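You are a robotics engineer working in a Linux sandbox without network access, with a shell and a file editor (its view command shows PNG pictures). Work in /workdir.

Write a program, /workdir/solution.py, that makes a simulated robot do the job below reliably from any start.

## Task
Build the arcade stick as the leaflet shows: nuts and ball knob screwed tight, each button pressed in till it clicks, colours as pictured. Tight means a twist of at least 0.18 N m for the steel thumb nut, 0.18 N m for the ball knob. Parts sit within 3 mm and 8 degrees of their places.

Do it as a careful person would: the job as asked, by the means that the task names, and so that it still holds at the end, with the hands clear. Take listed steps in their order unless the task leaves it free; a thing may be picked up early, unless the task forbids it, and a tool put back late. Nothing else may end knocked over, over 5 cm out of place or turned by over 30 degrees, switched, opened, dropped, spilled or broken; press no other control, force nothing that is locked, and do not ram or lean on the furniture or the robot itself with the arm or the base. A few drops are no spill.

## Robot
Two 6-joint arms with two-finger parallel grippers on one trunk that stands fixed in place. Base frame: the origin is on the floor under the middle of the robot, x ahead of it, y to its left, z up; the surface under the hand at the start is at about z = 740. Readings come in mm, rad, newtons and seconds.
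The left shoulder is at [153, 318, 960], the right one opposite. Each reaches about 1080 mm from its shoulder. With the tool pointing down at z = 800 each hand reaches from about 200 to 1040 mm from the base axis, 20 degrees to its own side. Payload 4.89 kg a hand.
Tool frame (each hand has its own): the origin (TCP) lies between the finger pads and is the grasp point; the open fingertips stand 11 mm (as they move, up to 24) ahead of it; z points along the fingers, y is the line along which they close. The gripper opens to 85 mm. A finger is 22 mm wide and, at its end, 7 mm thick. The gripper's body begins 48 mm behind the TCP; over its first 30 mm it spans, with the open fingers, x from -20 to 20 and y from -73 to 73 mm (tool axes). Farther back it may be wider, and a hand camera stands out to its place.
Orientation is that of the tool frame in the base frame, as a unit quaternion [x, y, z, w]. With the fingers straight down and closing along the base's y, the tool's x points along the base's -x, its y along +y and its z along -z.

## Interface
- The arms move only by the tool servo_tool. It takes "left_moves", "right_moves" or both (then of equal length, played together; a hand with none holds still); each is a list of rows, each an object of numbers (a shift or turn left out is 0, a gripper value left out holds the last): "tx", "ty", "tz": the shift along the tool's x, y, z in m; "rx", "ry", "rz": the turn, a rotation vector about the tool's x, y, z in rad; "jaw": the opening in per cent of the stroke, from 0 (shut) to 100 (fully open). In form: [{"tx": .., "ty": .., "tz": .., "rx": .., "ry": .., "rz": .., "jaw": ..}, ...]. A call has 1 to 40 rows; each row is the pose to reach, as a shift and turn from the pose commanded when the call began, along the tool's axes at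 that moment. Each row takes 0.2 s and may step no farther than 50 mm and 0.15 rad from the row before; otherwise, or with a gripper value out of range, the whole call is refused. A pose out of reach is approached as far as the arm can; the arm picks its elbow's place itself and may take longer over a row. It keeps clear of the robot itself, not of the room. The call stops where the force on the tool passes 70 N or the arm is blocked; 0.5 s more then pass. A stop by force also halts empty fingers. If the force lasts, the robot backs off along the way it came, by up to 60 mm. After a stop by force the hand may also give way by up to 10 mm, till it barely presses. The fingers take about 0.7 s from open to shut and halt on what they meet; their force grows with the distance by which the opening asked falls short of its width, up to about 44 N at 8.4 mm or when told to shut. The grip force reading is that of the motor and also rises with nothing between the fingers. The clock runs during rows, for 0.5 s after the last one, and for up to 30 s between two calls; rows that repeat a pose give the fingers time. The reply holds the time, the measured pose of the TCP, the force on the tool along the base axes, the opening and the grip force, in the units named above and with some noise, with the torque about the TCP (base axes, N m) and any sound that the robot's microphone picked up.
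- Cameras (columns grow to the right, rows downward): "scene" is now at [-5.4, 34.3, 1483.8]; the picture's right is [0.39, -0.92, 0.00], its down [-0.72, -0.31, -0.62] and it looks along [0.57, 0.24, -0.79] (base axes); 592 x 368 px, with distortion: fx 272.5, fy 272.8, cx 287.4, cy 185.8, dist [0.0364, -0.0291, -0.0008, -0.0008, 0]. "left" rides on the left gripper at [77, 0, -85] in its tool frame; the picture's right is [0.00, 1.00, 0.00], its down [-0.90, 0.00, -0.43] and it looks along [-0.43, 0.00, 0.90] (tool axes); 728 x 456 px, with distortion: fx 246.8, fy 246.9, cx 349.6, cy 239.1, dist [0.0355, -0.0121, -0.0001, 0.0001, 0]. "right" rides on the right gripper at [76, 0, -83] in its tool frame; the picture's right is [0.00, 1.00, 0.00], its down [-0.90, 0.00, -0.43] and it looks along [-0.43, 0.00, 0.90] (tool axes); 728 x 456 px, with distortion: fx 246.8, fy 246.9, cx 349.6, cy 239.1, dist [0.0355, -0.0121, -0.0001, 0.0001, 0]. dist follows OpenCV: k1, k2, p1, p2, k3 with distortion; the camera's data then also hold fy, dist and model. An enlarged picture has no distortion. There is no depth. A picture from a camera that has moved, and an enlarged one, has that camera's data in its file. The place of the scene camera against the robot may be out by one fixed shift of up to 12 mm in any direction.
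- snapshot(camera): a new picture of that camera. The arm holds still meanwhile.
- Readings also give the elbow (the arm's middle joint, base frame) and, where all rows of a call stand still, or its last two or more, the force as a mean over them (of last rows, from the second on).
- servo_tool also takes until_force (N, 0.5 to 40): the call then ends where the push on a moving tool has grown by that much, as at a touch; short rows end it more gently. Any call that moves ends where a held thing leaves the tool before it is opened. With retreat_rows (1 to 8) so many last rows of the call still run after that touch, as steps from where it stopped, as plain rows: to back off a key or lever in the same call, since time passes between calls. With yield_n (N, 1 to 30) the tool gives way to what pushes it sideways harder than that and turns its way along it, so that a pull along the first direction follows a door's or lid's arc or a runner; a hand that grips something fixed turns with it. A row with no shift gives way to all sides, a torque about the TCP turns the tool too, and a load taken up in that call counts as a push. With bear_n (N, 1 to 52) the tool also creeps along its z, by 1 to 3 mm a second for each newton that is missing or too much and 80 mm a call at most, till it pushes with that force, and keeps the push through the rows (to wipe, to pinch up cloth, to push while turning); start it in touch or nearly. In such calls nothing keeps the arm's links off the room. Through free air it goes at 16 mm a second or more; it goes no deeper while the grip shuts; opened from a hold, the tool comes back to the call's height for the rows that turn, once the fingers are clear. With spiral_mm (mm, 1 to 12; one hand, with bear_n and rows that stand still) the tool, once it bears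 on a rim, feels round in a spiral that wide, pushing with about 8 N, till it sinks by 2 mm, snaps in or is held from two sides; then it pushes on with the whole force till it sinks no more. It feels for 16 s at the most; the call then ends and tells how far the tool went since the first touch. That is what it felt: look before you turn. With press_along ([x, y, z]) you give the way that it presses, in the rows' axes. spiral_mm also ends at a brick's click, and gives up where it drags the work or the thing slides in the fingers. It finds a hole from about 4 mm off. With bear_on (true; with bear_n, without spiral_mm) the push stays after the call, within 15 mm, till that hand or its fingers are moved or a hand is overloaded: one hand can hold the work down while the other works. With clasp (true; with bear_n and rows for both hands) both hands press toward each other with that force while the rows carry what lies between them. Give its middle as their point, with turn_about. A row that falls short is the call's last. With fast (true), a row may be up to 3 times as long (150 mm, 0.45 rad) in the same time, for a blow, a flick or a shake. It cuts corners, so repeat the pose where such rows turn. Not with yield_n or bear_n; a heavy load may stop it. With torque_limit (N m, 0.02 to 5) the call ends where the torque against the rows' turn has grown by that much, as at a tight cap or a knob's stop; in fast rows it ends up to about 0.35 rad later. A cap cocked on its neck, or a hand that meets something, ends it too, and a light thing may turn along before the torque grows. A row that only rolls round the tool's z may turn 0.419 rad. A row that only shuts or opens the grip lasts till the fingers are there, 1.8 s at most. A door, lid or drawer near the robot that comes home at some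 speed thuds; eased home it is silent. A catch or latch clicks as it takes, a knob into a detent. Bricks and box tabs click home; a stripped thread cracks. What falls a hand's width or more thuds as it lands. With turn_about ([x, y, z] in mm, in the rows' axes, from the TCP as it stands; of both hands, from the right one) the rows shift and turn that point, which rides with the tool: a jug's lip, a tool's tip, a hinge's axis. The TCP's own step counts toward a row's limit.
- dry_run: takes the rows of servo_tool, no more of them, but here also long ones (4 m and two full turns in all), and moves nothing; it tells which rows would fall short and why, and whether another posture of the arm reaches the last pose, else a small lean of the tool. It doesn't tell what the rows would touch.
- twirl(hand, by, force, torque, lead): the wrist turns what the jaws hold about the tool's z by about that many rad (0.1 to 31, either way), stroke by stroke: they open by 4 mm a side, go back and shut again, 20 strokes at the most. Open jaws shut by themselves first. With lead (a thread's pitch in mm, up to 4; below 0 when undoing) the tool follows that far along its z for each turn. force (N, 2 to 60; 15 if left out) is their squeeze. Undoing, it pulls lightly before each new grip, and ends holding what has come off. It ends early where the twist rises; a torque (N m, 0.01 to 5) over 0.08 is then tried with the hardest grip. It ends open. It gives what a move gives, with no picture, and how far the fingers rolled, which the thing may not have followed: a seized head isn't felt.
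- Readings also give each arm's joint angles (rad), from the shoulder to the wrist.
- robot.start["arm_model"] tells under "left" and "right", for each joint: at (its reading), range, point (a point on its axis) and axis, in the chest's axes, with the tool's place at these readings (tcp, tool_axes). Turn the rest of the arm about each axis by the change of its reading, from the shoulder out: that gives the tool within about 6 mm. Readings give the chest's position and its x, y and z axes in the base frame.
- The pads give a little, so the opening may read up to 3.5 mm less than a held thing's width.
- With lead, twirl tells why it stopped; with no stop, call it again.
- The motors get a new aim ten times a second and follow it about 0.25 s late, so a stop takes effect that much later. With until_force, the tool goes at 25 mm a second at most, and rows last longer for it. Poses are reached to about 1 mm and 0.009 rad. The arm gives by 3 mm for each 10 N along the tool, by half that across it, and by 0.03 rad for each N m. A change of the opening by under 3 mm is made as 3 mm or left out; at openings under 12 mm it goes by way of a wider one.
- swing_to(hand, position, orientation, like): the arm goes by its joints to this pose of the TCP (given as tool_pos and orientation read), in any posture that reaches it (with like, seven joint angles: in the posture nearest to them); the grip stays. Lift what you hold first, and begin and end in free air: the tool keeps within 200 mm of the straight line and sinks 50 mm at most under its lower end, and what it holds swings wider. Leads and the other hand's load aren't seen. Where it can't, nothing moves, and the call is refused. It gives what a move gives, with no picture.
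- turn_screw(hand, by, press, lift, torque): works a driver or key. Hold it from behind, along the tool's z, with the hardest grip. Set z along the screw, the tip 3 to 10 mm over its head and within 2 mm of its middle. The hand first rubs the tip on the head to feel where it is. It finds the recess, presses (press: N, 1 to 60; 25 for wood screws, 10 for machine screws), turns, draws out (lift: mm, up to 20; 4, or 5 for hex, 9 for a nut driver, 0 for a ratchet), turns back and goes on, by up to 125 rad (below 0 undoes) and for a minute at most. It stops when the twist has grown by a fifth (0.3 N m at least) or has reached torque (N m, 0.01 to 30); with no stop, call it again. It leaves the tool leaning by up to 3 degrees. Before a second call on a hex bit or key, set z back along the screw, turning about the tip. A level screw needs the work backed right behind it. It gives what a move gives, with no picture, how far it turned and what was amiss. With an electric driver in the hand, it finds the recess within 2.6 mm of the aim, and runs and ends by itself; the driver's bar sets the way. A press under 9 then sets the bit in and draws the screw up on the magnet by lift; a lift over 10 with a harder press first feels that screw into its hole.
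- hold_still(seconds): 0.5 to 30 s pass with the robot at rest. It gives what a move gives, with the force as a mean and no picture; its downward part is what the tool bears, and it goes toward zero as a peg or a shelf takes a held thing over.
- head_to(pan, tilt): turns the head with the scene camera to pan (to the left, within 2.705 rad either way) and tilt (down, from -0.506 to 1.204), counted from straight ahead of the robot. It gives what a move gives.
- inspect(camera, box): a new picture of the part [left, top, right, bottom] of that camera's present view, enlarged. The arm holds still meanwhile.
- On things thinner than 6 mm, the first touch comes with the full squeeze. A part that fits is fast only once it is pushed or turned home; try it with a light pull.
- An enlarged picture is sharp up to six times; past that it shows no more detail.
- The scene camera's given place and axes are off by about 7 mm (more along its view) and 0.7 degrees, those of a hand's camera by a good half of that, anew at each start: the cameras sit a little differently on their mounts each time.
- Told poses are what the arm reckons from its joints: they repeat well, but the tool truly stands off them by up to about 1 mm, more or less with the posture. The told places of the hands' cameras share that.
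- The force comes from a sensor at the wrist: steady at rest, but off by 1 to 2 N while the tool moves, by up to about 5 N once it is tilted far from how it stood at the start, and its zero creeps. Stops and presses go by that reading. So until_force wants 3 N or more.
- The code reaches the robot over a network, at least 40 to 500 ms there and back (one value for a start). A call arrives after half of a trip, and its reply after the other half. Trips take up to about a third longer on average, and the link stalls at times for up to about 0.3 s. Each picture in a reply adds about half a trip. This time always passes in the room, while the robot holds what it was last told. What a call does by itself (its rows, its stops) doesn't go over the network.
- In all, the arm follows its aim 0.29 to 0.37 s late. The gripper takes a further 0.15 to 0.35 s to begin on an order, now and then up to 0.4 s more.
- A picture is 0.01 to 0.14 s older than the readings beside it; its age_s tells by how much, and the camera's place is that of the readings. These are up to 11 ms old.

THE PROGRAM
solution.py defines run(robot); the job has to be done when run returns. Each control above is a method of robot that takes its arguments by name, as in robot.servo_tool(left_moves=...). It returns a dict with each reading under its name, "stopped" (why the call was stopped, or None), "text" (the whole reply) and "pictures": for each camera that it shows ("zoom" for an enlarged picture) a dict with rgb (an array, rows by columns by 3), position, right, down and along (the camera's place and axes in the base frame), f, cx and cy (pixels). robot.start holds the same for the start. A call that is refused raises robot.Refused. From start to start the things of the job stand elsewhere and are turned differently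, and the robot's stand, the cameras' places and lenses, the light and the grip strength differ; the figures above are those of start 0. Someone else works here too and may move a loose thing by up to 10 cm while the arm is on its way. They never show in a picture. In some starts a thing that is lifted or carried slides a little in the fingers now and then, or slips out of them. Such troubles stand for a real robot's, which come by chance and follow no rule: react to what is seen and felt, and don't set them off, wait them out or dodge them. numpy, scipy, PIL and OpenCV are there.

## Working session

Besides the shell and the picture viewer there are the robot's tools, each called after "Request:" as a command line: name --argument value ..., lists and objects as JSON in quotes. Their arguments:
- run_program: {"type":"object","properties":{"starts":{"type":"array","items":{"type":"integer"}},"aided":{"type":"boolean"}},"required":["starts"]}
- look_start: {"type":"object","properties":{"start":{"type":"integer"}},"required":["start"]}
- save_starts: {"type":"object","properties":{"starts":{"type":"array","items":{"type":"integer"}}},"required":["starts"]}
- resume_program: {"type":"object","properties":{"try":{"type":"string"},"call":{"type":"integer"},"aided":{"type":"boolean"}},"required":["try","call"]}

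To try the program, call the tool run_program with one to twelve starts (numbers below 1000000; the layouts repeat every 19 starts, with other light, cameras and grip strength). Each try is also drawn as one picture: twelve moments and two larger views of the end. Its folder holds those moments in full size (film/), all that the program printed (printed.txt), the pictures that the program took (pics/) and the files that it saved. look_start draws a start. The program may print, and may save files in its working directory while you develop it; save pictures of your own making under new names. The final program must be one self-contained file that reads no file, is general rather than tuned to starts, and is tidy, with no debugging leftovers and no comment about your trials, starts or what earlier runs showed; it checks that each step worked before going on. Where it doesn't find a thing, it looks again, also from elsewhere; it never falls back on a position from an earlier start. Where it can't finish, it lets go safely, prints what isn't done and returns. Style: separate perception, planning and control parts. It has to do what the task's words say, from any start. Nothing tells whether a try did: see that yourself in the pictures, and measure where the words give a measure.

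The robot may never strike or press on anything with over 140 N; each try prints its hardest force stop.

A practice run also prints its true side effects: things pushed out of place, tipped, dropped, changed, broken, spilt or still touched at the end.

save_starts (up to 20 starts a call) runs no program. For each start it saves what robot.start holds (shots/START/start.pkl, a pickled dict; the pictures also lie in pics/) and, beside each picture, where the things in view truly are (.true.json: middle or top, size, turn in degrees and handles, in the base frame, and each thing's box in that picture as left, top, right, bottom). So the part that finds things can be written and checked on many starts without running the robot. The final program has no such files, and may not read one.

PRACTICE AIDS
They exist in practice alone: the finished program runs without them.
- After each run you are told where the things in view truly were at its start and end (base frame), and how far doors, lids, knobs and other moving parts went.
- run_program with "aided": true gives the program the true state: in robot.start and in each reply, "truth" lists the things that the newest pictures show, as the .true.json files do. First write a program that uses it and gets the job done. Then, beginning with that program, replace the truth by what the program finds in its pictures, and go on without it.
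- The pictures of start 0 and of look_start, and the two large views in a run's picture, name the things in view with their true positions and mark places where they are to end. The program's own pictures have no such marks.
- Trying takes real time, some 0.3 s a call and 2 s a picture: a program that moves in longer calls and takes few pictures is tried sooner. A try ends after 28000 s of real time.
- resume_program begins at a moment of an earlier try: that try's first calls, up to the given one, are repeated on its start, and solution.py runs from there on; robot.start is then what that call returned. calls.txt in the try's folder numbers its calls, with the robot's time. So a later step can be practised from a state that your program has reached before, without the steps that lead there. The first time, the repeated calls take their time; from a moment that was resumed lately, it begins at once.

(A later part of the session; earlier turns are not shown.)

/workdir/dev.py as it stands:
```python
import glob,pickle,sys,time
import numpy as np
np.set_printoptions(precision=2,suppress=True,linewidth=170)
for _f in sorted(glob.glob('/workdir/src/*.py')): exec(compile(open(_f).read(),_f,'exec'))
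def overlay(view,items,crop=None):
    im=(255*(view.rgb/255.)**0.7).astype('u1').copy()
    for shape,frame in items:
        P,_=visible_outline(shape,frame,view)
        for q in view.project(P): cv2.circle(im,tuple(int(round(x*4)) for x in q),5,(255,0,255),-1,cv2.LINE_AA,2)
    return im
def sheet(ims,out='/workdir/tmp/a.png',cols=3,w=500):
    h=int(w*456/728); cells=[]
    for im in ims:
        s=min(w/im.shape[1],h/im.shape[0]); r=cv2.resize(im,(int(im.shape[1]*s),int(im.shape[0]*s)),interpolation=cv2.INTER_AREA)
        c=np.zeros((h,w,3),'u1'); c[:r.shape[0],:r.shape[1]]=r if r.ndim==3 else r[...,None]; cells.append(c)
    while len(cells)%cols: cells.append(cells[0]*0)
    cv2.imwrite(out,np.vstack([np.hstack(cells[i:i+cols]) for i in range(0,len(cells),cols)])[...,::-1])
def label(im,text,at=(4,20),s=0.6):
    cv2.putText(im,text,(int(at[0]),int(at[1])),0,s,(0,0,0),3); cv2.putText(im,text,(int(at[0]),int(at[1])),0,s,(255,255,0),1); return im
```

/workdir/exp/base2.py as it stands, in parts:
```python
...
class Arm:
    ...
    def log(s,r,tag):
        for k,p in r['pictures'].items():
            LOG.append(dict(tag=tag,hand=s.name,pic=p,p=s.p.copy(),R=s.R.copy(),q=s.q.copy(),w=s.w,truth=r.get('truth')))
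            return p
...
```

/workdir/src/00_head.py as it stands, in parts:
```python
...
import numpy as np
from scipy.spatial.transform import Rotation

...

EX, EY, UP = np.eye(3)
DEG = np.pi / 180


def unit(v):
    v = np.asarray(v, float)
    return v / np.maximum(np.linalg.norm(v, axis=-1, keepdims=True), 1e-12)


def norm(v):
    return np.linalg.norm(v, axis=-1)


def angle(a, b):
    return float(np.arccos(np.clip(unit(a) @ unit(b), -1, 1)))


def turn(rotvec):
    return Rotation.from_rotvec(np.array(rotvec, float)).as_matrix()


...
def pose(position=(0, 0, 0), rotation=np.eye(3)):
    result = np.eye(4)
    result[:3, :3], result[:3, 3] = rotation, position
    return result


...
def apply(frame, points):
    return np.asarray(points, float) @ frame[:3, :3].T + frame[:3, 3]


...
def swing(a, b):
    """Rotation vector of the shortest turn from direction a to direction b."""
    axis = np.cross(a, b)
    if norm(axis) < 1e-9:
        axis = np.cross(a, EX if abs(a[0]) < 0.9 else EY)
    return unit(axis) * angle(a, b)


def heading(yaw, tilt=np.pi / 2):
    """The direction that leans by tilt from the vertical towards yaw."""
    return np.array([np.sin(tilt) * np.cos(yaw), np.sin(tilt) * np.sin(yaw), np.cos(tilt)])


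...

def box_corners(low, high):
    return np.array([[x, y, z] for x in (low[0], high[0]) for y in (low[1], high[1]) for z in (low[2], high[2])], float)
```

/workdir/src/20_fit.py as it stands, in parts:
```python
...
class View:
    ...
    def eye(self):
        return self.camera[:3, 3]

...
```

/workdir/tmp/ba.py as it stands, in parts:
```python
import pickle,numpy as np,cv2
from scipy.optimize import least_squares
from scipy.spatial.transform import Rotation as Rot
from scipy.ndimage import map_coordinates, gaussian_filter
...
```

View /workdir/tmp/a.png

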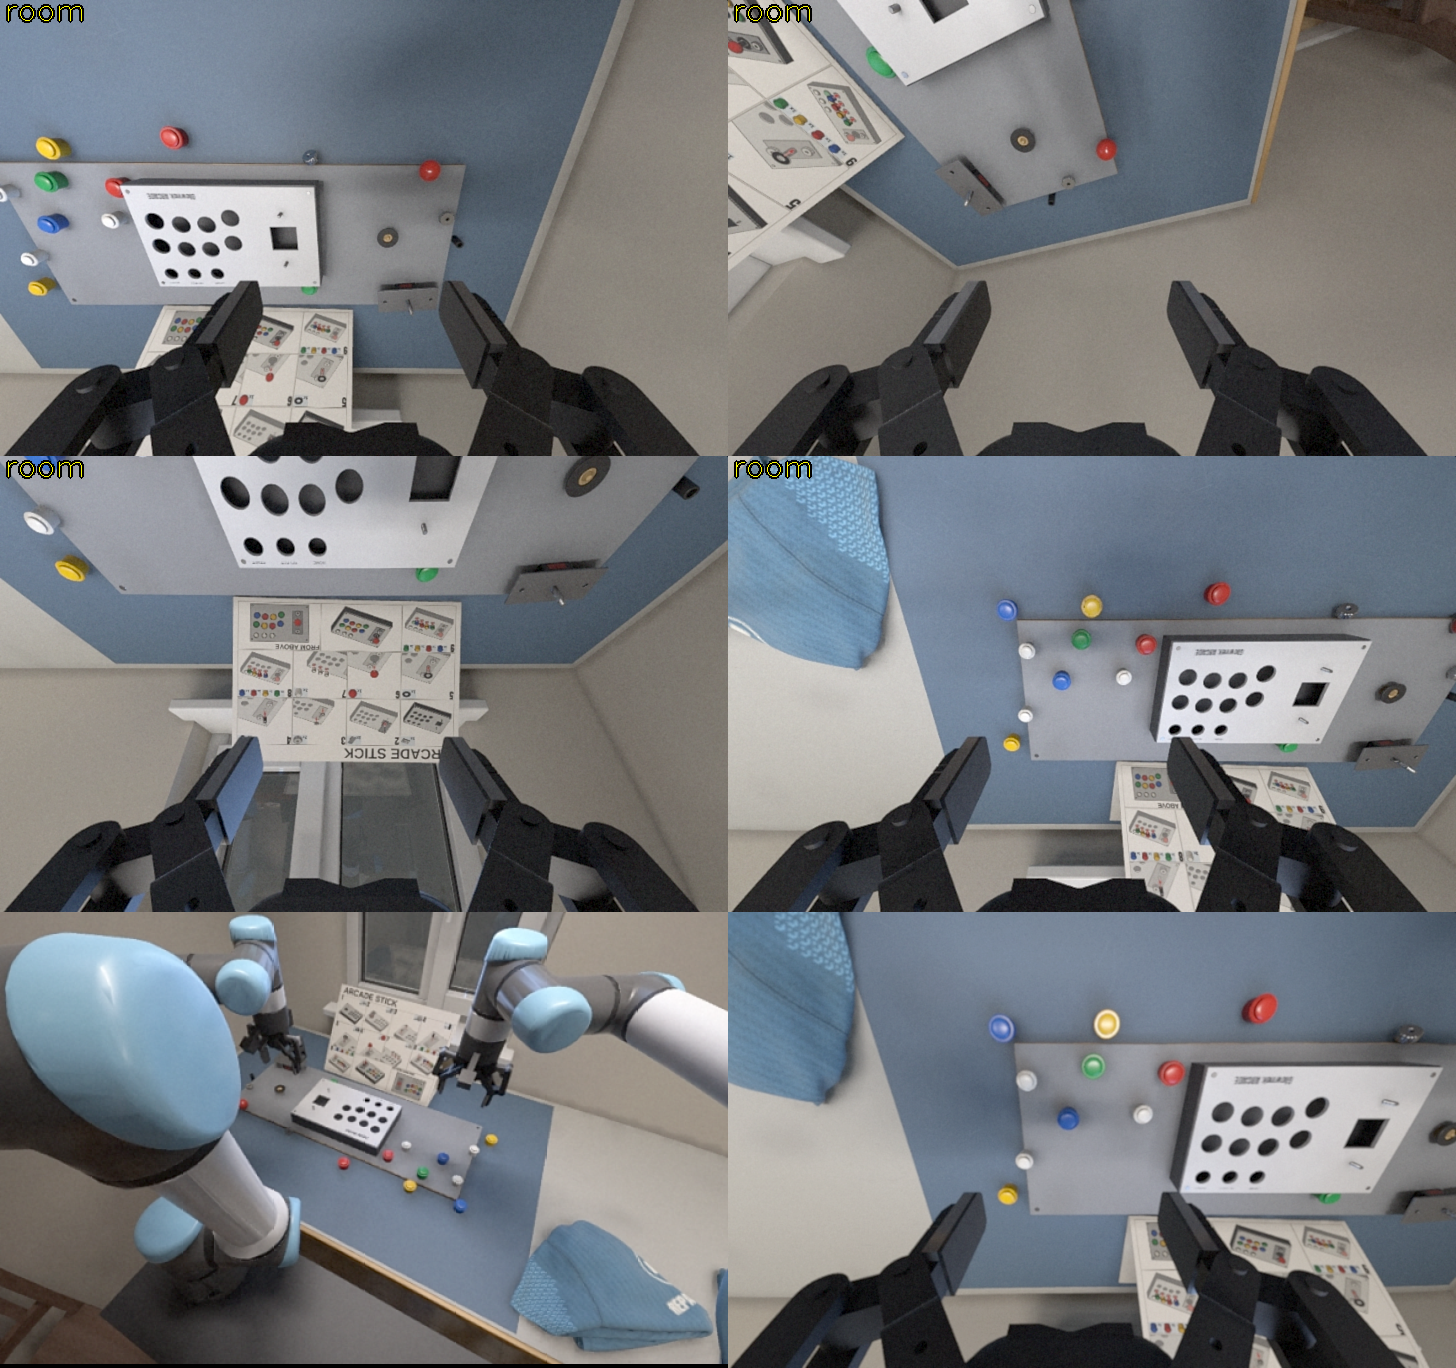

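```bash
cd /workdir; python3 - <<'E'
from dev import *
L=pickle.load(open('runs/006_start2/log.pkl','rb'))
P=[e['pic'] for e in L[-4:]]
d=pickle.load(open('shots/2/start.pkl','rb')); P+=[d['pictures']['scene']]
def ray(p,uv):
    K=np.array([[p['f'],0,p['cx']],[0,p['fy'],p['cy']],[0,0,1]]); q=cv2.undistortPoints(np.array([[uv]],float),K,np.array(p['dist']))[0,0]
    return p['position'],unit(p['right']*q[0]+p['down']*q[1]+p['along'])
def tri(*obs):
    A=np.zeros((3,3));b=np.zeros(3)
    for i,uv in obs:
        o,r=ray(P[i],uv); M=np.eye(3)-np.outer(r,r); A+=M;b+=M@o
    return np.linalg.solve(A,b)
print('foot L',tri((2,(461,146)),(1,(177,135)),(0,(353,309))))
print('foot R',tri((2,(233,141)),(3,(390,306)),(0,(164,305))))
s=592/728
print('top L',tri((2,(460,307)),(4,(338*s,(986-912)*s))))
print('sill L',tri((2,(489,245)),(1,(122,248)),(0,(400,410))))
print('sill R',tri((2,(168,244)),(3,(300,411))))
print('corner',tri((2,(577,211)),(1,(228,268))))
for k in range(2):
    o,r=ray(P[2],[(236,305),(440,305)][k]); 
    for t in (450,470,490,510): print(o+r*t)
E
python3 - <<'E'
import pickle,numpy as np
d=pickle.load(open('/workdir/shots/2/start.pkl','rb'))
print(d['text'][:1500]); print(d['arm_model']['right'])
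E
head -c 2500 runs/009_start2/calls.txt
```

```text
foot L [809.79 605.01 741.52]
foot R [794.37 188.09 747.85]
top L [ 887.51  572.32 1021.42]
sill L [975.35 703.68 863.6 ]
sill R [980.86  -7.41 859.91]
corner [942.43 899.42 794.25]
[ 886.64  217.01 1019.99]
[ 904.32  208.89 1015.39]
[ 922.01  200.77 1010.78]
[ 939.7   192.64 1006.18]
[ 899.84  547.9  1016.24]
[ 918.12  554.48 1011.46]
[ 936.39  561.07 1006.69]
[ 954.66  567.65 1001.92]
clock: 0.0
left_tool_pos: [480.3, 505.6, 1019.1]
left_orientation: [0.0, 1.0, 0.0, 0.0]
left_wrist_force: [0.0, 0.0, 0.0]
left_ft_torque: [0.0, 0.0, 0.0]
left_grip_width: 85.2
left_finger_force: 0.1
left_joint angles: [-0.518, -0.157, 0.0, 2.035, 1.878, 1.571, -0.518]
left_elbow: [5.9, 381.0, 1379.9]
right_tool_pos: [554.7, 77.5, 1040.0]
right_orientation: [0.0, 1.0, 0.0, 0.0]
right_wrist_force: [0.0, 0.0, 0.0]
right_ft_torque: [0.0, 0.0, 0.0]
right_grip_width: 85.2
right_finger_force: 0.1
right_joint angles: [0.595, 0.49, 0.0, 1.215, 1.705, 1.571, 0.595]
right_elbow: [222.0, -302.0, 1335.1]
chest position: [0.1, -0.0, 959.9]
chest axes: [[1.0, 0.0, 0.0], [0.0, 1.0, 0.0], [0.0, 0.0, 1.0]]
head pan, tilt: [0.485, 0.881]
{'at': [0.59568, 0.49096, 0.0, 1.21457, 1.70536, 1.57045, 0.59551], 'range': [[-2.96706, 2.96706], [-1.65806, 1.95477], [0.0, 0.0], [0.03491, 2.86234], [-1.15192, 4.76475], [-2.96706, 2.96706], [-3.05433, 3.05433]], 'point': [[60.0, -420.0, 0.0], [-17.4, -305.8, 0.0], [-17.4, -305.8, 0.0], [221.9, -301.8, 374.8], [543.5, -83.8, 322.1], [472.2, 21.3, 322.1], [554.9, 77.5, 222.1]], 'axis': [[0.0, 0.0, 1.0], [-0.5611, 0.8277, 0.0], [0.0, 0.0, 0.0], [-0.5611, 0.8277, 0.0], [0.5611, -0.8277, 0.0], [-0.8277, -0.5611, 0.0003], [-0.0004, 0.0001, -1.0]], 'slides': [False, False, False, False, False, False, False], 'tcp': [554.9,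 77.5, 80.0], 'tool_axes': [[-1.0, -0.0003, 0.0004], [-0.0003, 1.0, 0.0001], [-0.0004, 0.0001, -1.0]]}
1 4.0 s servo_tool
2 5.6 s servo_tool
3 9.0 s servo_tool
4 10.6 s servo_tool
5 11.9 s servo_tool
6 14.2 s servo_tool
7 15.9 s servo_tool
8 19.4 s servo_tool
9 20.7 s servo_tool
10 22.0 s servo_tool
11 23.4 s servo_tool
12 25.5 s servo_tool
13 27.0 s servo_tool
14 28.4 s servo_tool
15 29.6 s servo_tool
16 32.1 s servo_tool
17 33.7 s servo_tool
18 35.0 s servo_tool
19 36.8 s servo_tool
20 38.7 s servo_tool
21 41.3 s servo_tool
22 42.6 s servo_tool
23 43.8 s servo_tool
24 45.1 s servo_tool
25 48.2 s servo_tool
26 50.0 s servo_tool
27 51.6 s servo_tool
28 54.8 s servo_tool
29 56.0 s servo_tool
30 58.1 s servo_tool
31 62.3 s servo_tool
32 64.3 s servo_tool
33 67.6 s servo_tool
34 68.8 s servo_tool
35 70.1 s servo_tool
36 73.5 s servo_tool
37 75.1 s servo_tool
38 78.4 s servo_tool
39 79.6 s servo_tool
40 81.2 s servo_tool
41 84.9 s servo_tool
42 86.5 s servo_tool
43 89.8 s servo_tool
44 91.0 s servo_tool
45 92.6 s servo_tool
46 96.0 s servo_tool
47 97.5 s servo_tool
48 100.9 s servo_tool
49 102.0 s servo_tool
50 103.6 s servo_tool
51 107.4 s servo_tool
52 109.0 s servo_tool
53 112.3 s servo_tool
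54 113.5 s servo_tool
55 115.3 s servo_tool
56 118.6 s servo_tool
57 120.2 s servo_tool
58 123.5 s servo_tool
59 124.7 s servo_tool
60 126.2 s servo_tool
61 129.6 s servo_tool
62 131.1 s servo_tool
63 134.5 s servo_tool
64 135.6 s servo_tool
65 137.2 s servo_tool
66 140.5 s servo_tool
67 142.0 s servo_tool
68 143.8 s servo_tool
69 145.5 s servo_tool
70 147.0 s servo_tool
71 148.6 s servo_tool
72 150.2 s servo_tool
73 151.7 s servo_tool
74 153.3 s servo_tool
75 154.8 s servo_tool
76 156.4 s servo_tool
77 158.0 s servo_tool
78 159.5 s servo_tool
79 161.1 s servo_tool
80 162.6 s servo_tool
81 162.9 s inspect
82 164.6 s servo_tool
83 166.3 s servo_tool
84 167.5 s servo_tool
85 170.3 s servo_tool
86 171.9 s servo_tool
87 173.2 s servo_tool
88 175.7 s servo_tool
89 177.6 s servo_tool
90 180.6 s servo_tool
91 181.9 s servo_tool
92 183.1 s servo_tool
93 184.4 s servo_tool
94 189.4 s servo_tool
95 191.0 s servo_tool
96 192.4 s servo_tool
97 192.7 s inspect
98 194.0 s servo_tool
99 196.9 s servo_tool
100 198.5 s servo_tool
101 199.8 s servo_tool
102 202.0 s servo_tool
103 204.0 s servo_tool
104 206.0 s servo_tool
105 207.3 s servo_tool
106 208.7 s servo_tool
107 210.0 s servo_tool
108 215.3 s servo_tool
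109 216.9 s servo_tool
110 218.4 s servo_tool
111 218.7 s inspect
112 220.0 s servo_tool
113 222.4 s servo_tool
114 224.0 s servo_tool
115 225.3 s servo_tool
116 226.9 s servo_tool
```

```bash
cd /workdir; cat exp/m2.py | head -120; cut -c1-260 runs/009_start2/printed.txt | head -120
```

```text
def roll(L,a,step=0.41,**kw):
    n=int(np.ceil(abs(a)/step)); return L.servo([{'rz':a*(i+1)/n} for i in range(n)],**kw)
def strokes(L,S,w,n,name):
    for i in range(n):
        L.jaw(w+8); q=L.q[6]; roll(L,q-2.4 if False else -(2.4-q)); 
        L.move([S[0],S[1],L.p[2]-(0.75 if i else 0.3)]); L.jaw(w-3); q=L.q[6]
        roll(L,4.8,torque_limit=0.15); L.show('stroke %.2f'%(q-L.q[6]))
        if L.r['stopped']: break
    L.jaw(w+8); roll(L,-1.5); L.jaw(w-4)
    for i in range(10):
        L.servo([{'rz':0.05}]*3); print('  slow q %.3f'%L.q[6],L.T,L.F,L.r['text'].count('sound'))
        if abs(L.T[2])>0.45: break
    L.jaw(w+10); truth(L,S+[0,0,15],name,40)
def run(robot):
    L=Arm(robot,'left'); Rr=Arm(robot,'right')
    Rr.move([400,-500,1100])
    pick(L,[753.4,715.7],54,777.5,94)
    S=apply(CASE,[-92,-5,0]); R=ori(-0.1); zt=801.2+fingertip(54)
    goto(L,[S[0],S[1],900],R); goto(L,[S[0],S[1],zt+34],R); down(L,33,8,3); L.jaw(66); L.move([S[0],S[1],920])
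    pick(L,[583.2,772.6],26,758,0)
    S=apply(CASE,[-92,-5-46,0]); R=ori(0)
    goto(L,[S[0],S[1],880],R); goto(L,[S[0],S[1],852],R); down(L,13,4,1); L.show('nut down')
    roll(L,1.5); L.show('roll'); print(L.q)
    strokes(L,S,26,9,'nut'); L.move([S[0],S[1],920]); L.move(L.p,ori(0))
    pick(L,[633.3,803.6],14.5,758,0); S=apply(CASE,[-92,-5,0]); R=ori(-90+170)
    goto(L,[S[0],S[1],910],R); goto(L,[S[0],S[1],846+42+3],R); down(L,40,4,2); L.show('sleeve down'); L.jaw(26); L.move([S[0],S[1],920]); truth(L,S+[0,0,15],'sleeve',40)
    pick(L,[621.2,668.8],40,761.5,0); R=ori(0)
    goto(L,[S[0],S[1],910],R); goto(L,[S[0],S[1],846+20+3],R); down(L,42,4,2); L.show('washer down'); L.jaw(48); L.move([S[0],S[1],920]); truth(L,S+[0,0,15],'washer',40)
    pick(L,[498.2,728.8],35,759,0)
    goto(L,[S[0],S[1],910],R); goto(L,[S[0],S[1],846+30+3],R); down(L,14,4,1); L.show('ball down'); L.zoom(S+[0,0,45],40)
    roll(L,1.5); L.show('roll')
    strokes(L,S,35,9,'ball'); L.move([S[0],S[1],930]); L.move(L.p,ori(0))
    for C,w,uv,off,name in (([586.2,179.8,752],27,[37,66],0,'white'),([519.3,103.8,752],33,[119,10],1.2,'green')):
        pick(L,C,w,C[2]+16.5,0); S=apply(CASE,uv+[0]); R=ori(90); h=16.5+fingertip(w)
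        goto(L,[S[0]+off,S[1],900],R); goto(L,[S[0]+off,S[1],801.2+h+3],R); down(L,19,5,2); L.show('button down'); still(L); print('foot',L.p[2]-h-801.2)
        L.jaw(w+6); L.move([S[0],S[1],880]); truth(L,S,name,40); L.jaw(0); goto(L,[S[0],S[1],801.2+24.2+24],R)
        down(L,16,4,1); L.show('touch')
        for i in range(16):
            L.servo([{'tz':0.001}]*2); L.show(' press')
            if L.F[2]>48: break
        L.move([S[0],S[1],880]); L.jaw(60); truth(L,S,name,40)
    save()
grip t 14.2 p [752.9 714.8 797.7] F [-0.1  0.1  1.1] T [-0.08  0.05  0.02] w 54.0 ff 22.3 stop None []
grip t 36.8 p [583.4 772.6 781.8] F [-0.3 -0.1  0.5] T [-0.04 -0.02  0.01] w 25.6 ff 22.0 stop None []
nut down t 48.2 p [560.4 486.2 842. ] F [-0.1  0.3  1. ] T [-0.05  0.    0.01] w 25.6 ff 21.1 stop stopped in row 12 (left hand): the force []
roll t 50.0 p [560.  485.8 841.8] F [-3.4 -0.9  0.8] T [-0.11 -0.02  0.04] w 25.6 ff 21.6 stop None []
[-0.4   0.28  0.    2.1   2.38  1.57 -1.9 ]
stroke 4.80 t 62.3 p [559.9 486.1 841.3] F [ 1.5  4.9 -0.2] T [0.07 0.01 0.02] w 25.2 ff 17.4 stop None []
stroke 4.80 t 73.5 p [559.7 485.9 840. ] F [-0.1 -0.2  0.3] T [ 0.04 -0.01  0.03] w 25.2 ff 16.4 stop None []
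stroke 4.80 t 84.9 p [560.  486.2 839.8] F [-1.2  3.5  0.6] T [-0.07 -0.04  0.03] w 25.2 ff 16.2 stop None []
stroke 4.80 t 96.0 p [560.  486.2 838.8] F [ 0.  -0.2  0.4] T [ 0.05 -0.07  0.03] w 25.2 ff 15.9 stop None []
stroke 4.80 t 107.4 p [559.9 486.1 838.2] F [0.  0.1 0.2] T [ 0.   -0.02  0.04] w 25.2 ff 16.9 stop None []
stroke 4.80 t 118.6 p [560.  486.1 837.3] F [-1.5  2.7  0. ] T [-0.06 -0.01  0.03] w 25.2 ff 16.0 stop None []
stroke 4.80 t 129.6 p [560.  486.2 836.6] F [-0.5  0.1  0. ] T [-0.06 -0.09  0.04] w 25.2 ff 16.9 stop None []
stroke 3.35 t 140.5 p [560.1 485.6 836.2] F [0.2 0.3 0.3] T [-0.01  0.01 -0.07] w 25.2 ff 17.0 stop stopped in row 10 (left hand): the torqu []
  slow q 0.515 [0.02 0.05 0.13] [0.1 0.2 0. ] 0
  slow q 0.463 [0.03 0.05 0.11] [ 0.1  0.2 -0.2] 0
  slow q 0.414 [0.02 0.14 0.1 ] [0.6 0.2 0.2] 0
  slow q 0.367 [-0.08 -0.05  0.08] [0.3 0.  0. ] 0
  slow q 0.312 [-0.05  0.07  0.05] [0.6 0.3 0.1] 0
  slow q 0.265 [-0.08  0.01  0.06] [-0.1  0.4  0.4] 0
  slow q 0.209 [-0.04 -0.03  0.01] [-0.2 -0.3  0.4] 0
  slow q 0.162 [-0.03  0.03  0.04] [-0.2 -0.1  0.2] 0
  slow q 0.115 [-0.1  -0.02  0.11] [ 0.   0.1 -0.2] 0
  slow q 0.066 [0.1  0.07 0.15] [ 0.2 -0.1  0.3] 0
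[([611.0, 394.0, 785.0], -90.0, 0, [752.0, 818.0]), ([480.0, 533.0, 752.0], -56.0, 54, [735.0, 769.0]), ([560.0, 486.0, 813.0], -106.0, 0, [806.0, 821.0])]
grip t 175.7 p [632.9 803.5 782.3] F [ 0.1 -0.2  0.5] T [0.01 0.03 0.03] w 14.8 ff 26.1 stop None []
sleeve down t 189.4 p [606.4 486.3 851.1] F [0.3 0.3 0.3] T [-0.07  0.06  0.02] w 14.8 ff 25.8 stop None []
[([611.0, 394.0, 785.0], -90.0, 0, [752.0, 818.0]), ([606.0, 486.0, 821.0], 157.0, 0, [806.0, 835.0])]
grip t 202.0 p [621.4 668.9 784.2] F [ 0.2 -0.1  0.5] T [0.   0.02 0.01] w 40.0 ff 17.9 stop None []
washer down t 215.3 p [606.9 485.4 828.6] F [0.1 0.2 0.8] T [-0.04 -0.02  0.03] w 40.0 ff 18.3 stop stopped in row 21 (left hand): the force []
[([611.0, 394.0, 785.0], -90.0, 0, [752.0, 818.0]), ([606.0, 486.0, 807.0], -90.0, 0, [806.0, 809.0])]
grip t 226.9 p [498.4 728.9 782.4] F [-0.1 -0.1  0.5] T [-0.02  0.    0.02] w 34.4 ff 17.2 stop None []
ball down t 237.8 p [606.6 486.3 871.8] F [0.  0.1 0.3] T [-0.05  0.    0.03] w 34.4 ff 17.5 stop stopped in row 9 (left hand): the force  []
roll t 239.9 p [606.2 485.9 871.6] F [-0.2  0.2  0.4] T [-0.06  0.06  0.05] w 34.4 ff 17.5 stop None []
stroke 4.80 t 251.3 p [605.9 486.4 871.2] F [0.3 0.2 0. ] T [-0.01 -0.03  0.05] w 34.4 ff 16.1 stop None []
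stroke 4.79 t 263.4 p [606.3 486.7 870.6] F [ 0.2  6.2 -0.1] T [0.   0.   0.05] w 34.8 ff 17.2 stop None []
stroke 4.80 t 275.4 p [606.3 486.9 869.5] F [1.8 5.2 0.3] T [0.07 0.1  0.06] w 34.4 ff 16.9 stop None []
stroke 4.80 t 287.0 p [606.  486.5 868.8] F [-1.2  2.7  0. ] T [-0.04  0.07  0.04] w 34.0 ff 18.2 stop None []
stroke 4.79 t 298.6 p [605.7 485.7 867.9] F [-0.1  0.6 -0.1] T [-0.04  0.06  0.05] w 33.6 ff 16.7 stop None []
stroke 4.80 t 310.8 p [606.1 486.1 867.2] F [-2.4  2.7  0.1] T [-0.06 -0.04  0.03] w 34.0 ff 17.7 stop None []
stroke 4.80 t 321.8 p [606.1 486.3 866.6] F [-0.8  2.8 -0.2] T [-0.06  0.03  0.05] w 34.4 ff 16.3 stop None []
stroke 3.14 t 332.2 p [606.5 486.  866.4] F [0.2 0.2 0.6] T [-0.02  0.03 -0.01] w 33.6 ff 20.5 stop stopped in row 10 (left hand): the torqu []
  slow q 0.784 [0.   0.11 0.3 ] [ 0.6 -0.1  0. ] 0
  slow q 0.738 [-0.02  0.05  0.26] [0.5 0.6 0.1] 0
  slow q 0.684 [-0.04  0.06  0.27] [-0.2  0.2  0.3] 0
  slow q 0.635 [-0.09 -0.01  0.26] [ 0.1  0.3 -0.4] 0
  slow q 0.585 [-0.09  0.06  0.2 ] [0.1 0.5 0.4] 0
  slow q 0.536 [-0.01  0.06  0.17] [0.6 0.3 0.1] 0
  slow q 0.485 [0.   0.07 0.14] [0.6 0.3 0.3] 0
  slow q 0.433 [-0.09 -0.01  0.09] [ 0.6  0.  -0.1] 0
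  slow q 0.382 [-0.06  0.    0.1 ] [0.4 0.5 0.1] 0
  slow q 0.330 [0.07 0.09 0.13] [ 0.5  0.  -0.1] 0
[([611.0, 394.0, 785.0], -90.0, 0, [752.0, 818.0]), ([606.0, 486.0, 852.0], 24.0, 0, [835.0, 868.0])]
grip t 366.8 p [586.  179.8 792.5] F [0.4 0.2 0. ] T [-0.04  0.06  0.03] w 27.2 ff 18.6 stop None []
button down t 377.9 p [676.6 356.7 839.2] F [ 0.2  0.2 -0.1] T [-0.05  0.02  0.02] w 27.2 ff 18.2 stop stopped in row 6 (left hand): the force  []
 t 379.1 p [676.6 356.8 839.4] F [0.1 0.4 0. ] T [-0.07  0.03  0.02] w 27.2 ff 17.6 stop None []
foot -2.080000000000041
[([611.0, 394.0, 785.0], -90.0, 0, [752.0, 818.0]), ([677.0, 357.0, 798.0], -10.0, 0, [783.0, 812.0])]
touch t 390.6 p [677.3 356.2 836.2] F [0.3 0.1 1.3] T [-0.04  0.05  0.02] w 0.0 ff 36.4 stop stopped in row 16 (left hand): the force []
 press t 392.0 p [677.4 356.1 836.1] F [0.1 0.  3.1] T [-0.01  0.02  0.02] w 0.0 ff 36.6 stop None []
 press t 393.4 p [677.5 356.1 836.1] F [-0.4  0.   5.3] T [-0.01  0.03  0.03] w 0.0 ff 37.1 stop None []
 press t 394.7 p [677.4 355.9 836.1] F [0.9 0.8 7. ] T [-0.01  0.03  0.02] w 0.0 ff 36.9 stop None []
 press t 396.1 p [677.4 356.2 836. ] F [-0.4 -1.3  9.5] T [-0.06  0.02  0.03] w 0.0 ff 37.0 stop None []
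 press t 397.4 p [677.5 356.2 836. ] F [ 0.   0.9 11.6] T [-0.01  0.02  0.02] w 0.0 ff 36.9 stop None []
 press t 398.8 p [677.8 356.1 835.9] F [-2.4  0.1 14.2] T [-0.02  0.08  0.03] w 0.0 ff 36.8 stop None []
 press t 400.1 p [677.6 356.3 835.9] F [ 0.  -0.4 15.9] T [-0.07  0.04  0.03] w 0.0 ff 36.8 stop None []
 press t 401.5 p [677.7 356.2 835.9] F [-1.5  0.7 18.3] T [0.01 0.08 0.03] w 0.0 ff 36.9 stop None []
 press t 402.8 p [677.6 356.3 835.8] F [-1.  -0.7 20.4] T [-0.05  0.05  0.03] w 0.0 ff 36.7 stop None []
 press t 404.2 p [677.7 356.2 835.8] F [-2.8  0.8 22.7] T [0.   0.09 0.03] w 0.0 ff 36.3 stop None []
 press t 405.6 p [677.7 356.3 835.8] F [-2.  -0.7 24.7] T [-0.04  0.08  0.03] w 0.0 ff 37.1 stop None []
 press t 406.9 p [677.8 356.2 835.7] F [-3.9  0.9 27.1] T [0.01 0.14 0.04] w 0.0 ff 37.2 stop None []
 press t 408.3 p [677.7 356.3 835.7] F [-3.3 -1.2 29.1] T [-0.01  0.09  0.02] w 0.0 ff 37.4 stop None []
 press t 409.7 p [677.7 356.  835.6] F [-5.   0.9 31.3] T [0.01 0.14 0.04] w 0.0 ff 37.1 stop None []
 press t 411.1 p [677.4 356.3 834.9] F [-5.3 -1.  32. ] T [-0.02  0.18  0.04] w 0.0 ff 37.2 stop None ['heard: snap']
 press t 412.4 p [677.5 356.3 834.9] F [-8.1  0.  34.3] T [0.   0.28 0.03] w 0.0 ff 36.5 stop None []
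[([611.0, 394.0, 785.0], -90.0, 0, [752.0, 818.0]), ([677.0, 357.0, 797.0], -10.0, 0, [782.0, 811.0])]
grip t 425.6 p [519.3 103.4 791.7] F [-0.1  0.4  0.5] T [-0.08  0.01  0.03] w 32.8 ff 20.8 stop None []
button down t 436.8 p [622.2 274.5 840.1] F [-0.1  0.2  0.4] T [-0.05  0.    0.02] w 32.8 ff 20.6 stop stopped in row 5 (left hand): the force  []
 t 438.1 p [622.2 274.4 840.1] F [-0.1  0.1  0. ] T [-0.05  0.01  0.02] w 32.8 ff 20.6 stop None []
foot -0.8799999999999955
[([611.0, 394.0, 785.0], -90.0, 0, [752.0, 818.0]), ([621.0, 277.0, 810.0], -24.0, 13, [791.0, 829.0]), ([731.0, 516.0, 766.0], -159.0, 0, [752.0, 781.0])]
touch t 447.4 p [621.4 275.2 850.3] F [0.3 0.1 1.7] T [-0.04  0.03  0.  ] w 0.0 ff 36.8 stop stopped in row 3 (left hand): the force  []
 press t 448.8 p [620.5 274.5 850.4] F [-0.1  1.   2.7] T [-0.06 -0.01  0.  ] w 0.0 ff 38.0 stop None []
 press t 450.1 p [621.  274.4 850.1] F [-0.3  2.7  4.5] T [0.   0.02 0.01] w 0.0 ff 36.7 stop None []
 press t 451.7 p [620.9 274.5 849.7] F [-0.3  0.7  7.1] T [-0.09  0.04  0.  ] w 0.0 ff 37.0 stop None []
 press t 453.0 p [621.  274.3 849.4] F [-0.7  0.4  7.1] T [-0.08  0.02  0.  ] w 0.0 ff 36.8 stop None []
 press t 454.4 p [620.9 273.8 848.7] F [-0.7  0.5  9.2] T [-0.09  0.04  0.02] w 0.0 ff 36.6 stop None []
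 press t 455.8 p [620.7 273.9 844.2] F [0.  0.2 0.2] T [-0.05  0.03  0.03] w 0.0 ff 37.8 stop None []
 press t 457.1 p [620.8 274.  843.2] F [0.1 0.3 0.2] T [-0.06  0.03  0.03] w 0.0 ff 37.7 stop None []
 press t 458.5 p [620.7 273.9 842.1] F [-0.1  0.5  0.2] T [-0.1   0.    0.02] w 0.0 ff 37.8 stop None []
 press t 459.9 p [620.9 274.  841.3] F [0.1 0.3 0.3] T [-0.07  0.03  0.02] w 0.0 ff 38.0 stop None []
 press t 461.2 p [620.7 274.  840.1] F [0.  0.4 0.1] T [-0.07  0.02  0.03] w 0.0 ff 37.6 stop None []
 press t 462.6 p [620.8 274.1 839.2] F [-0.2  0.3  0.2] T [-0.07 -0.01  0.03] w 0.0 ff 37.5 stop None []
 press t 464.0 p [620.7 273.8 838.1] F [0.  0.5 0.3] T [-0.09  0.01  0.03] w 0.0 ff 37.6 stop None []
 press t 465.4 p [620.6 273.9 837.1] F [-0.1  0.2  0. ] T [-0.04  0.    0.03] w 0.0 ff 37.5 stop None []
 press t 466.7 p [620.7 274.1 836.4] F [0.  0.2 0.2] T [-0.04  0.    0.03] w 0.0 ff 37.6 stop None []
 press t 468.1 p [620.8 274.1 836.3] F [0.  0.2 2.7] T [-0.03  0.    0.03] w 0.0 ff 37.0 stop None []
 press t 469.5 p [620.9 274.1 836.3] F [-0.4  0.3  5. ] T [-0.02  0.02  0.03] w 0.0 ff 36.6 stop None []
[([611.0, 394.0, 785.0], -90.0, 0, [752.0, 818.0]), ([621.0, 275.0, 798.0], -26.0, 0, [783.0, 812.0]), ([731.0, 516.0, 766.0], -159.0, 0, [752.0, 781.0])]
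```

```bash
cd /workdir
python3 - <<'E'
import re
p='src/00_head.py'; s=open(p).read()
s=s.replace('''def box_corners(low, high):
    return np.array([[x, y, z] for x in (low[0], high[0]) for y in (low[1], high[1]) for z in (low[2], high[2])], float)
''','''def level(position, yaw=0.0):
    return pose(position, turn(UP * yaw))


def wrapped(radians):
    return (radians + np.pi) % (2 * np.pi) - np.pi


def box_surface(low, high, spacing):
    """Points spread over the faces of an axis-parallel box."""
    ticks = [np.linspace(a, b, int(np.ceil((b - a) / spacing)) + 1) for a, b in zip(low, high)]
    grid = np.stack(np.meshgrid(*ticks), -1).reshape(-1, 3)
    return grid[(np.isclose(grid, low) | np.isclose(grid, high)).any(1)]


def box_distance(points, low, high):
    gap = np.maximum(np.asarray(low) - points, points - np.asarray(high))
    return norm(np.maximum(gap, 0)) + np.minimum(gap.max(-1), 0)


def behind_box(points, eye, low, high):
    """Which points are hidden from the eye by an axis-parallel box."""
    ray = eye - points
    ray[np.abs(ray) < 1e-9] = 1e-9
    a, b = (np.asarray(low) - points) / ray, (np.asarray(high) - points) / ray
    enter, leave = np.minimum(a, b).max(1), np.maximum(a, b).min(1)
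    return (enter < leave) & (leave > 0) & (enter < 1)
''')
s=s.replace('''def norm(v):
    return np.linalg.norm(v, axis=-1)
''','''def norm(v):
    return np.sqrt(np.einsum("...i,...i", v, v))
''')
s=s.replace("from scipy.spatial.transform import Rotation","from scipy.optimize import least_squares\nfrom scipy.spatial.transform import Rotation")
s=s.replace('''EX, EY, UP = np.eye(3)
DEG = np.pi / 180
''','''EX, EY, UP = np.eye(3)
DEG = np.pi / 180


class Trouble(Exception):
    """A step did not go as planned."""
''')
open(p,'w').write(s)
E
cat > src/10_shapes.py <<'E'
# ======================================================================================================================
# The product: shapes of the parts and their places
# ======================================================================================================================

def circle(radius, centre, count=32):
    """Points and tangents of a level circle."""
    a = (np.arange(count) + 0.5) * 2 * np.pi / count
    radial = np.stack([np.cos(a), np.sin(a), 0 * a], 1)
    return radial * radius + centre, np.cross(UP, radial)


def segment(start, end, spacing):
    count = max(1, int(round(norm(end - start) / spacing)))
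    share = (np.arange(count)[:, None] + 0.5) / count
    return start + share * (end - start), np.tile(unit(end - start), (count, 1))


def rectangle(half_x, half_y, centre, spacing):
    corners = np.array([[-half_x, -half_y, 0], [half_x, -half_y, 0], [half_x, half_y, 0], [-half_x, half_y, 0]], float) + centre
    return joined([segment(corners[i], corners[(i + 1) % 4], spacing) for i in range(4)])


def joined(curves):
    return np.vstack([c[0] for c in curves]), np.vstack([c[1] for c in curves])


class Turned:
    """A solid of revolution, given by its (radius, height) profile from the foot up, and the circles that show as edges."""

    RAY_STEPS = np.array([0.7, 1.4, 2.2, 3.2, 4.5, 6, 8, 10.5, 13, 16, 19, 22, 25, 28, 32])

    def __init__(self, profile, edges, bore=0.0, spacing=2.0):
        self.profile = np.array(profile, float)
        self.radius, self.height, self.bore, self.spacing = self.profile[:, 0].max(), self.profile[-1, 1], bore, spacing
        self.middle = np.array([0, 0, self.height / 2])
        self.edges = joined([circle(r, [0, 0, z], max(12, int(2 * np.pi * r / spacing))) for r, z in edges])
        self.discs = [(max(r0, r1), z0, z1) for (r0, z0), (r1, z1) in zip(self.profile[:-1], self.profile[1:]) if z1 > z0]
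        rings = [circle(r, [0, 0, z], 16)[0] for r, z in self.profile]
        self.pieces = [np.vstack(pair) for pair in zip(rings[:-1], rings[1:])]
        self.hull = np.vstack(rings)

    def distance(self, points):
        section = np.stack([np.hypot(points[..., 0], points[..., 1]), points[..., 2]], -1)
        return np.min([box_distance(section, (-r, z0), (r, z1)) for r, z0, z1 in self.discs], 0)

    def hides(self, points, eye):
        """Which points on the solid's own surface are hidden from the eye."""
        samples = points[:, None] + unit(eye - points)[:, None] * self.RAY_STEPS[:, None]
        r, z = np.hypot(samples[..., 0], samples[..., 1]), samples[..., 2]
        wall = np.interp(z, self.profile[:, 1] + np.arange(len(self.profile)) * 1e-4, self.profile[:, 0])
        return ((z > 0.05) & (z < self.height - 0.05) & (r < wall - 0.05) & (r > self.bore + 0.05)).any(1)

    def flanks(self, eye):
        """The lines along which the view grazes the side walls."""
        lines, distance, bearing = [], max(np.hypot(eye[0], eye[1]), 1e-6), np.arctan2(eye[1], eye[0])
        for (r0, z0), (r1, z1) in zip(self.profile[:-1], self.profile[1:]):
            if z1 - z0 < self.spacing:
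                continue
            cosine = (r0 + (r1 - r0) * (eye[2] - z0) / (z1 - z0)) / distance
            if abs(cosine) < 0.7:
                for side in (-1, 1):
                    radial = heading(bearing + side * np.arccos(cosine))
                    lines.append(segment(radial * r0 + UP * z0, radial * r1 + UP * z1, self.spacing))
        return lines

    def outline(self, eye):
        points, tangents = joined([self.edges] + self.flanks(eye))
        seen = ~self.hides(points, eye)
        return points[seen], tangents[seen]


class Ball(Turned):
    """A sphere with a flat foot and a threaded hole in it."""

    def __init__(self, radius, height, hole):
        z = height * (1 - np.cos(np.linspace(0, np.pi, 12))) / 2
        super().__init__(np.stack([np.sqrt(np.maximum(radius ** 2 - (z - height + radius) ** 2, 0)), z], 1), [(hole, 0)])
        self.radius, self.hole, self.middle = radius, hole, np.array([0, 0, height - radius])
        self.pieces = [self.hull]

    def distance(self, points):
        return np.maximum(norm(points - self.middle) - self.radius, -points[..., 2])

    def outline(self, eye):
        depth = self.radius ** 2 / norm(eye - self.middle)
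        points, tangents = circle(np.sqrt(self.radius ** 2 - depth ** 2), [0, 0, depth], 64)
        rotation = turn(swing(UP, unit(eye - self.middle)))
        points, tangents = points @ rotation.T + self.middle, tangents @ rotation.T
        round_part = points[:, 2] > 0
        curves = [(points[round_part], tangents[round_part])]
        if -unit(eye)[2] > 0.25:
            curves.append(self.edges)
        return joined(curves)


class LeverUnit:
    """A switch box under a plate with two stud holes, and the shaft on top. The plate's long side runs along y."""

    BOX, BOX_HEIGHT, HALF_WIDTH, HALF_LENGTH, PLATE_TOP, HOLE_PITCH, HOLE = 21.5, 28.0, 27.0, 60.0, 32.0, 46.0, 3.6
    shaft = Turned([(4.9, 0), (4.9, 30), (3, 30), (3, 39), (2.2, 40)], [(4.9, 0), (4.9, 30), (2.2, 40)])
    height = PLATE_TOP + shaft.height
    radius = float(np.hypot(HALF_WIDTH, HALF_LENGTH))
    middle = np.array([0, 0, PLATE_TOP - 2])

    def __init__(self):
        self.top = UP * self.PLATE_TOP
        holes = [circle(self.HOLE, self.top + side * self.HOLE_PITCH * EY, 16) for side in (-1, 1)]
        self.edges = joined([rectangle(self.HALF_WIDTH, self.HALF_LENGTH, self.top, 4),
                             rectangle(self.HALF_WIDTH, self.HALF_LENGTH, UP * self.BOX_HEIGHT, 8)] + holes)
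        self.plate = np.array([[-self.HALF_WIDTH, -self.HALF_LENGTH, self.BOX_HEIGHT], [self.HALF_WIDTH, self.HALF_LENGTH, self.PLATE_TOP]])
        self.box = np.array([[-self.BOX, -self.BOX, 0], [self.BOX, self.BOX, self.BOX_HEIGHT]])
        self.pieces = [box_surface(*self.plate, 15), box_surface(*self.box, 15), self.shaft.hull + self.top]
        self.hull = np.vstack(self.pieces)

    def distance(self, points):
        return np.min([box_distance(points, *self.plate), box_distance(points, *self.box), self.shaft.distance(points - self.top)], 0)

    def outline(self, eye):
        shaft_points, shaft_tangents = self.shaft.outline(eye - self.top)
        points, tangents = joined([self.edges, (shaft_points + self.top, shaft_tangents)])
        seen = ~behind_box(points, eye, self.plate[0] + 0.1, self.plate[1] - 0.1)
        return points[seen], tangents[seen]


class Slab:
    """A box whose top face lies at z = 0, with the edges that show on that face."""

    middle = np.zeros(3)

    def __init__(self, half_x, half_y, depth, edges):
        self.box, self.edges = np.array([[-half_x, -half_y, -depth], [half_x, half_y, 0]], float), joined(edges)
        self.radius, self.height = float(np.hypot(half_x, half_y)), depth
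        self.hull = box_surface(*self.box, 1000)
        self.pieces = [self.hull]

    def distance(self, points):
        return box_distance(points, *self.box)

    def outline(self, eye):
        return self.edges


def button_shape(rim):
    body, cap = rim - 1.8, rim - 4.2
    return Turned([(body - 1.5, 0), (body, 1.5), (body, 20), (rim, 20), (rim, 22.7), (rim - 1.3, 23.5), (cap, 23.5), (cap, 27.2),
                   (cap - 2, 28.5), (0, 29)],
                  [(body, 1.5), (rim, 20), (rim, 22.7), (cap, 23.5), (cap, 27.2)])


@dataclass(eq=False)
class Kind:
    """A kind of part, and how it is held: by this width, at this height over its foot, the fingertips this far past."""
    name: str
    shape: object
    colour: str
    width: float
    grip_height: float
    grip_depth: float


LEVER = Kind("lever unit", LeverUnit(), "steel", 9.8, 50, 12)
NUT = Kind("thumb nut", Turned([(8, 0), (8, 4), (12.6, 4), (12.6, 15)], [(12.6, 4), (12.6, 15), (3.7, 15), (3.7, 0), (8, 0)], 3.7, 1.1),
           "steel", 25.5, 9.5, 5)
SLEEVE = Kind("shaft sleeve", Turned([(7.25, 0), (7.25, 29.5)], [(7.25, 0), (7.25, 29.5), (5.2, 29.5), (5.2, 0)], 5.2, 1.3), "black", 14.5, 20, 6)
WASHER = Kind("dust washer", Turned([(20, 0), (20, 3)], [(20, 0), (20, 3), (8, 3), (8, 0)], 8), "black", 40, 1.5, 3.5)
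BALL = Kind("ball knob", Ball(17.5, 32.2, 3.0), "red", 35, 14.7, 8)
WHITE = Kind("white button", button_shape(13.5), "white", 27, 21.4, 7)
BLUE, RED, YELLOW, GREEN = (Kind(f"{colour} button", button_shape(16.5), colour, 33, 21.4, 7) for colour in ("blue", "red", "yellow", "green"))
BUTTONS = (WHITE, BLUE, RED, YELLOW, GREEN)
KINDS = (LEVER, NUT, SLEEVE, WASHER, BALL) + BUTTONS


@dataclass(eq=False)
class Place:
    """Where the foot of a part belongs, in the panel's frame: x runs from the stick to the buttons, z = 0 is the panel's face."""
    kind: Kind
    x: float
    y: float
    z: float

    @property
    def frame(self):
        return pose((self.x, self.y, self.z))


STICK, WINDOW, STUD_HEIGHT, PLATE_TOP, BUTTON_SEAT = (-92.0, -5.0), 22.5, 17.0, 4.2, -20.0
STUDS = [(STICK[0], STICK[1] + side * LeverUnit.HOLE_PITCH) for side in (-1, 1)]
LEAFLET = ([Place(LEVER, *STICK, PLATE_TOP - LeverUnit.PLATE_TOP)] + [Place(NUT, *stud, PLATE_TOP) for stud in STUDS]
           + [Place(SLEEVE, *STICK, PLATE_TOP), Place(WASHER, *STICK, PLATE_TOP), Place(BALL, *STICK, PLATE_TOP + 29.5)]
           + [Place(kind, x, y, BUTTON_SEAT) for kind, x, y in (
               (WHITE, 37, 66), (WHITE, 78, 66), (WHITE, 119, 66),
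               (BLUE, -4, 4), (RED, 37, 16), (YELLOW, 78, 16), (GREEN, 119, 10),
               (GREEN, -8, -42), (YELLOW, 33, -30), (RED, 74, -30), (BLUE, 115, -36))])
HOLES = [(place.x, place.y, place.kind.shape.radius - 1.5) for place in LEAFLET if place.kind in BUTTONS]
CASE = Slab(150, 96, 49, [rectangle(148, 94, [0, 0, 0], 5), rectangle(WINDOW, WINDOW, [*STICK, 0], 3)]
            + [circle(r, [x, y, 0], 24) for x, y, r in HOLES])
STUD = Turned([(3, 0), (3, STUD_HEIGHT)], [(3, 0)])
BOARD = Slab(145, 395, 12, [rectangle(145, 395, [0, 0, 0], 6)])
TABLE_Z = 740.0
BOARD_Z = TABLE_Z + BOARD.height


@dataclass(eq=False)
class Thing:
    """A part that was seen: its pose, and how well its shape matched the pictures."""
    kind: Kind
    frame: np.ndarray
    score: float = 0.0

    @property
    def middle(self):
        return apply(self.frame, self.kind.shape.middle)

    @property
    def tilt(self):
        return angle(self.frame[:3, 2], UP)


E
python3 - <<'E'
import os
os.chdir('/workdir')
from dev import *
print(len(CASE.edges[0]),[len(k.shape.hull) for k in KINDS])
E
```

```text
518 [214, 64, 32, 32, 192, 160, 160, 160, 160, 160]
```

```bash
cd /workdir; df -h . | tail -1; du -sh runs; ls runs/009_start2/pics; cat runs/009_start2/pics/081_*.json | head -50; python3 - <<'E'
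import pickle,numpy as np,cv2,glob
L=pickle.load(open('runs/009_start2/log.pkl','rb'))
im=cv2.imread(glob.glob('runs/009_start2/pics/081_*.png')[0])[...,::-1]
print(np.abs(im.astype(int)-L[0]['pic']['rgb']).max(), {k:(v.tolist() if hasattr(v,'tolist') else v) for k,v in L[0]['pic'].items() if k!='rgb'})
print(L[0]['truth'][:2])
E
grep -h -i "dry\|refus" runs/*/printed.txt | head
```

```text
/dev/vda        252G  1.7G   80G   3% /
241M	runs
000_left.json
000_left.png
000_right.json
000_right.png
000_scene.json
000_scene.png
105_zoom.json
105_zoom.png
124_zoom.json
124_zoom.png
140_zoom.json
140_zoom.png
153_zoom.json
153_zoom.png
217_zoom.json
217_zoom.png
235_zoom.json
235_zoom.png
260_zoom.json
260_zoom.png
276_zoom.json
276_zoom.png
300_zoom.json
300_zoom.pngcat: 'runs/009_start2/pics/081_*.json': No such file or directory
Traceback (most recent call last):
  File "<stdin>", line 3, in <module>
IndexError: list index out of range
```

```bash
cd /workdir; cat runs/009_start2/pics/105_zoom.json; grep inspect runs/009_start2/calls.txt; python3 - <<'E'
import pickle,numpy as np,cv2,glob
L=pickle.load(open('runs/009_start2/log.pkl','rb'))
im=cv2.imread('runs/009_start2/pics/105_zoom.png')[...,::-1]
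print(np.abs(im.astype(int)-L[0]['pic']['rgb']).max(), {k:(v.tolist() if hasattr(v,'tolist') else v) for k,v in L[0]['pic'].items() if k!='rgb'})
print(L[0]['truth'][:2])
E
```

```text
{"position": [491.5, 451.2, 919.8], "right": [-0.4455, 0.8953, 0.0002], "down": [0.8083, 0.4021, 0.4301], "along": [0.385, 0.1918, -0.9027], "f": 722.5, "cx": 367.2, "cy": 90.7, "age_s": 0.101}81 162.9 s inspect
97 192.7 s inspect
111 218.7 s inspect
123 238.1 s inspect
179 354.9 s inspect
196 382.3 s inspect
219 416.1 s inspect
234 441.6 s inspect
257 472.9 s inspect
0 {'position': [491.5, 451.2, 919.8], 'right': [-0.4455, 0.8953, 0.0002], 'down': [0.8083, 0.4021, 0.4301], 'along': [0.385, 0.1918, -0.9027], 'f': 722.5, 'cx': 367.2, 'cy': 90.7, 'age_s': 0.101}
[{'name': 'arcade stick case', 'centre': [611.0, 394.0, 785.0], 'size': [300.0, 192.0, 66.0], 'yaw': -90.0, 'tilt': 0, 'foot_top_z': [752.0, 818.0]}, {'name': 'lever unit', 'centre': [606.0, 486.0, 810.0], 'size': [54.0, 120.0, 72.0], 'yaw': -90.0, 'tilt': 0, 'foot_top_z': [774.0, 846.0]}]
```

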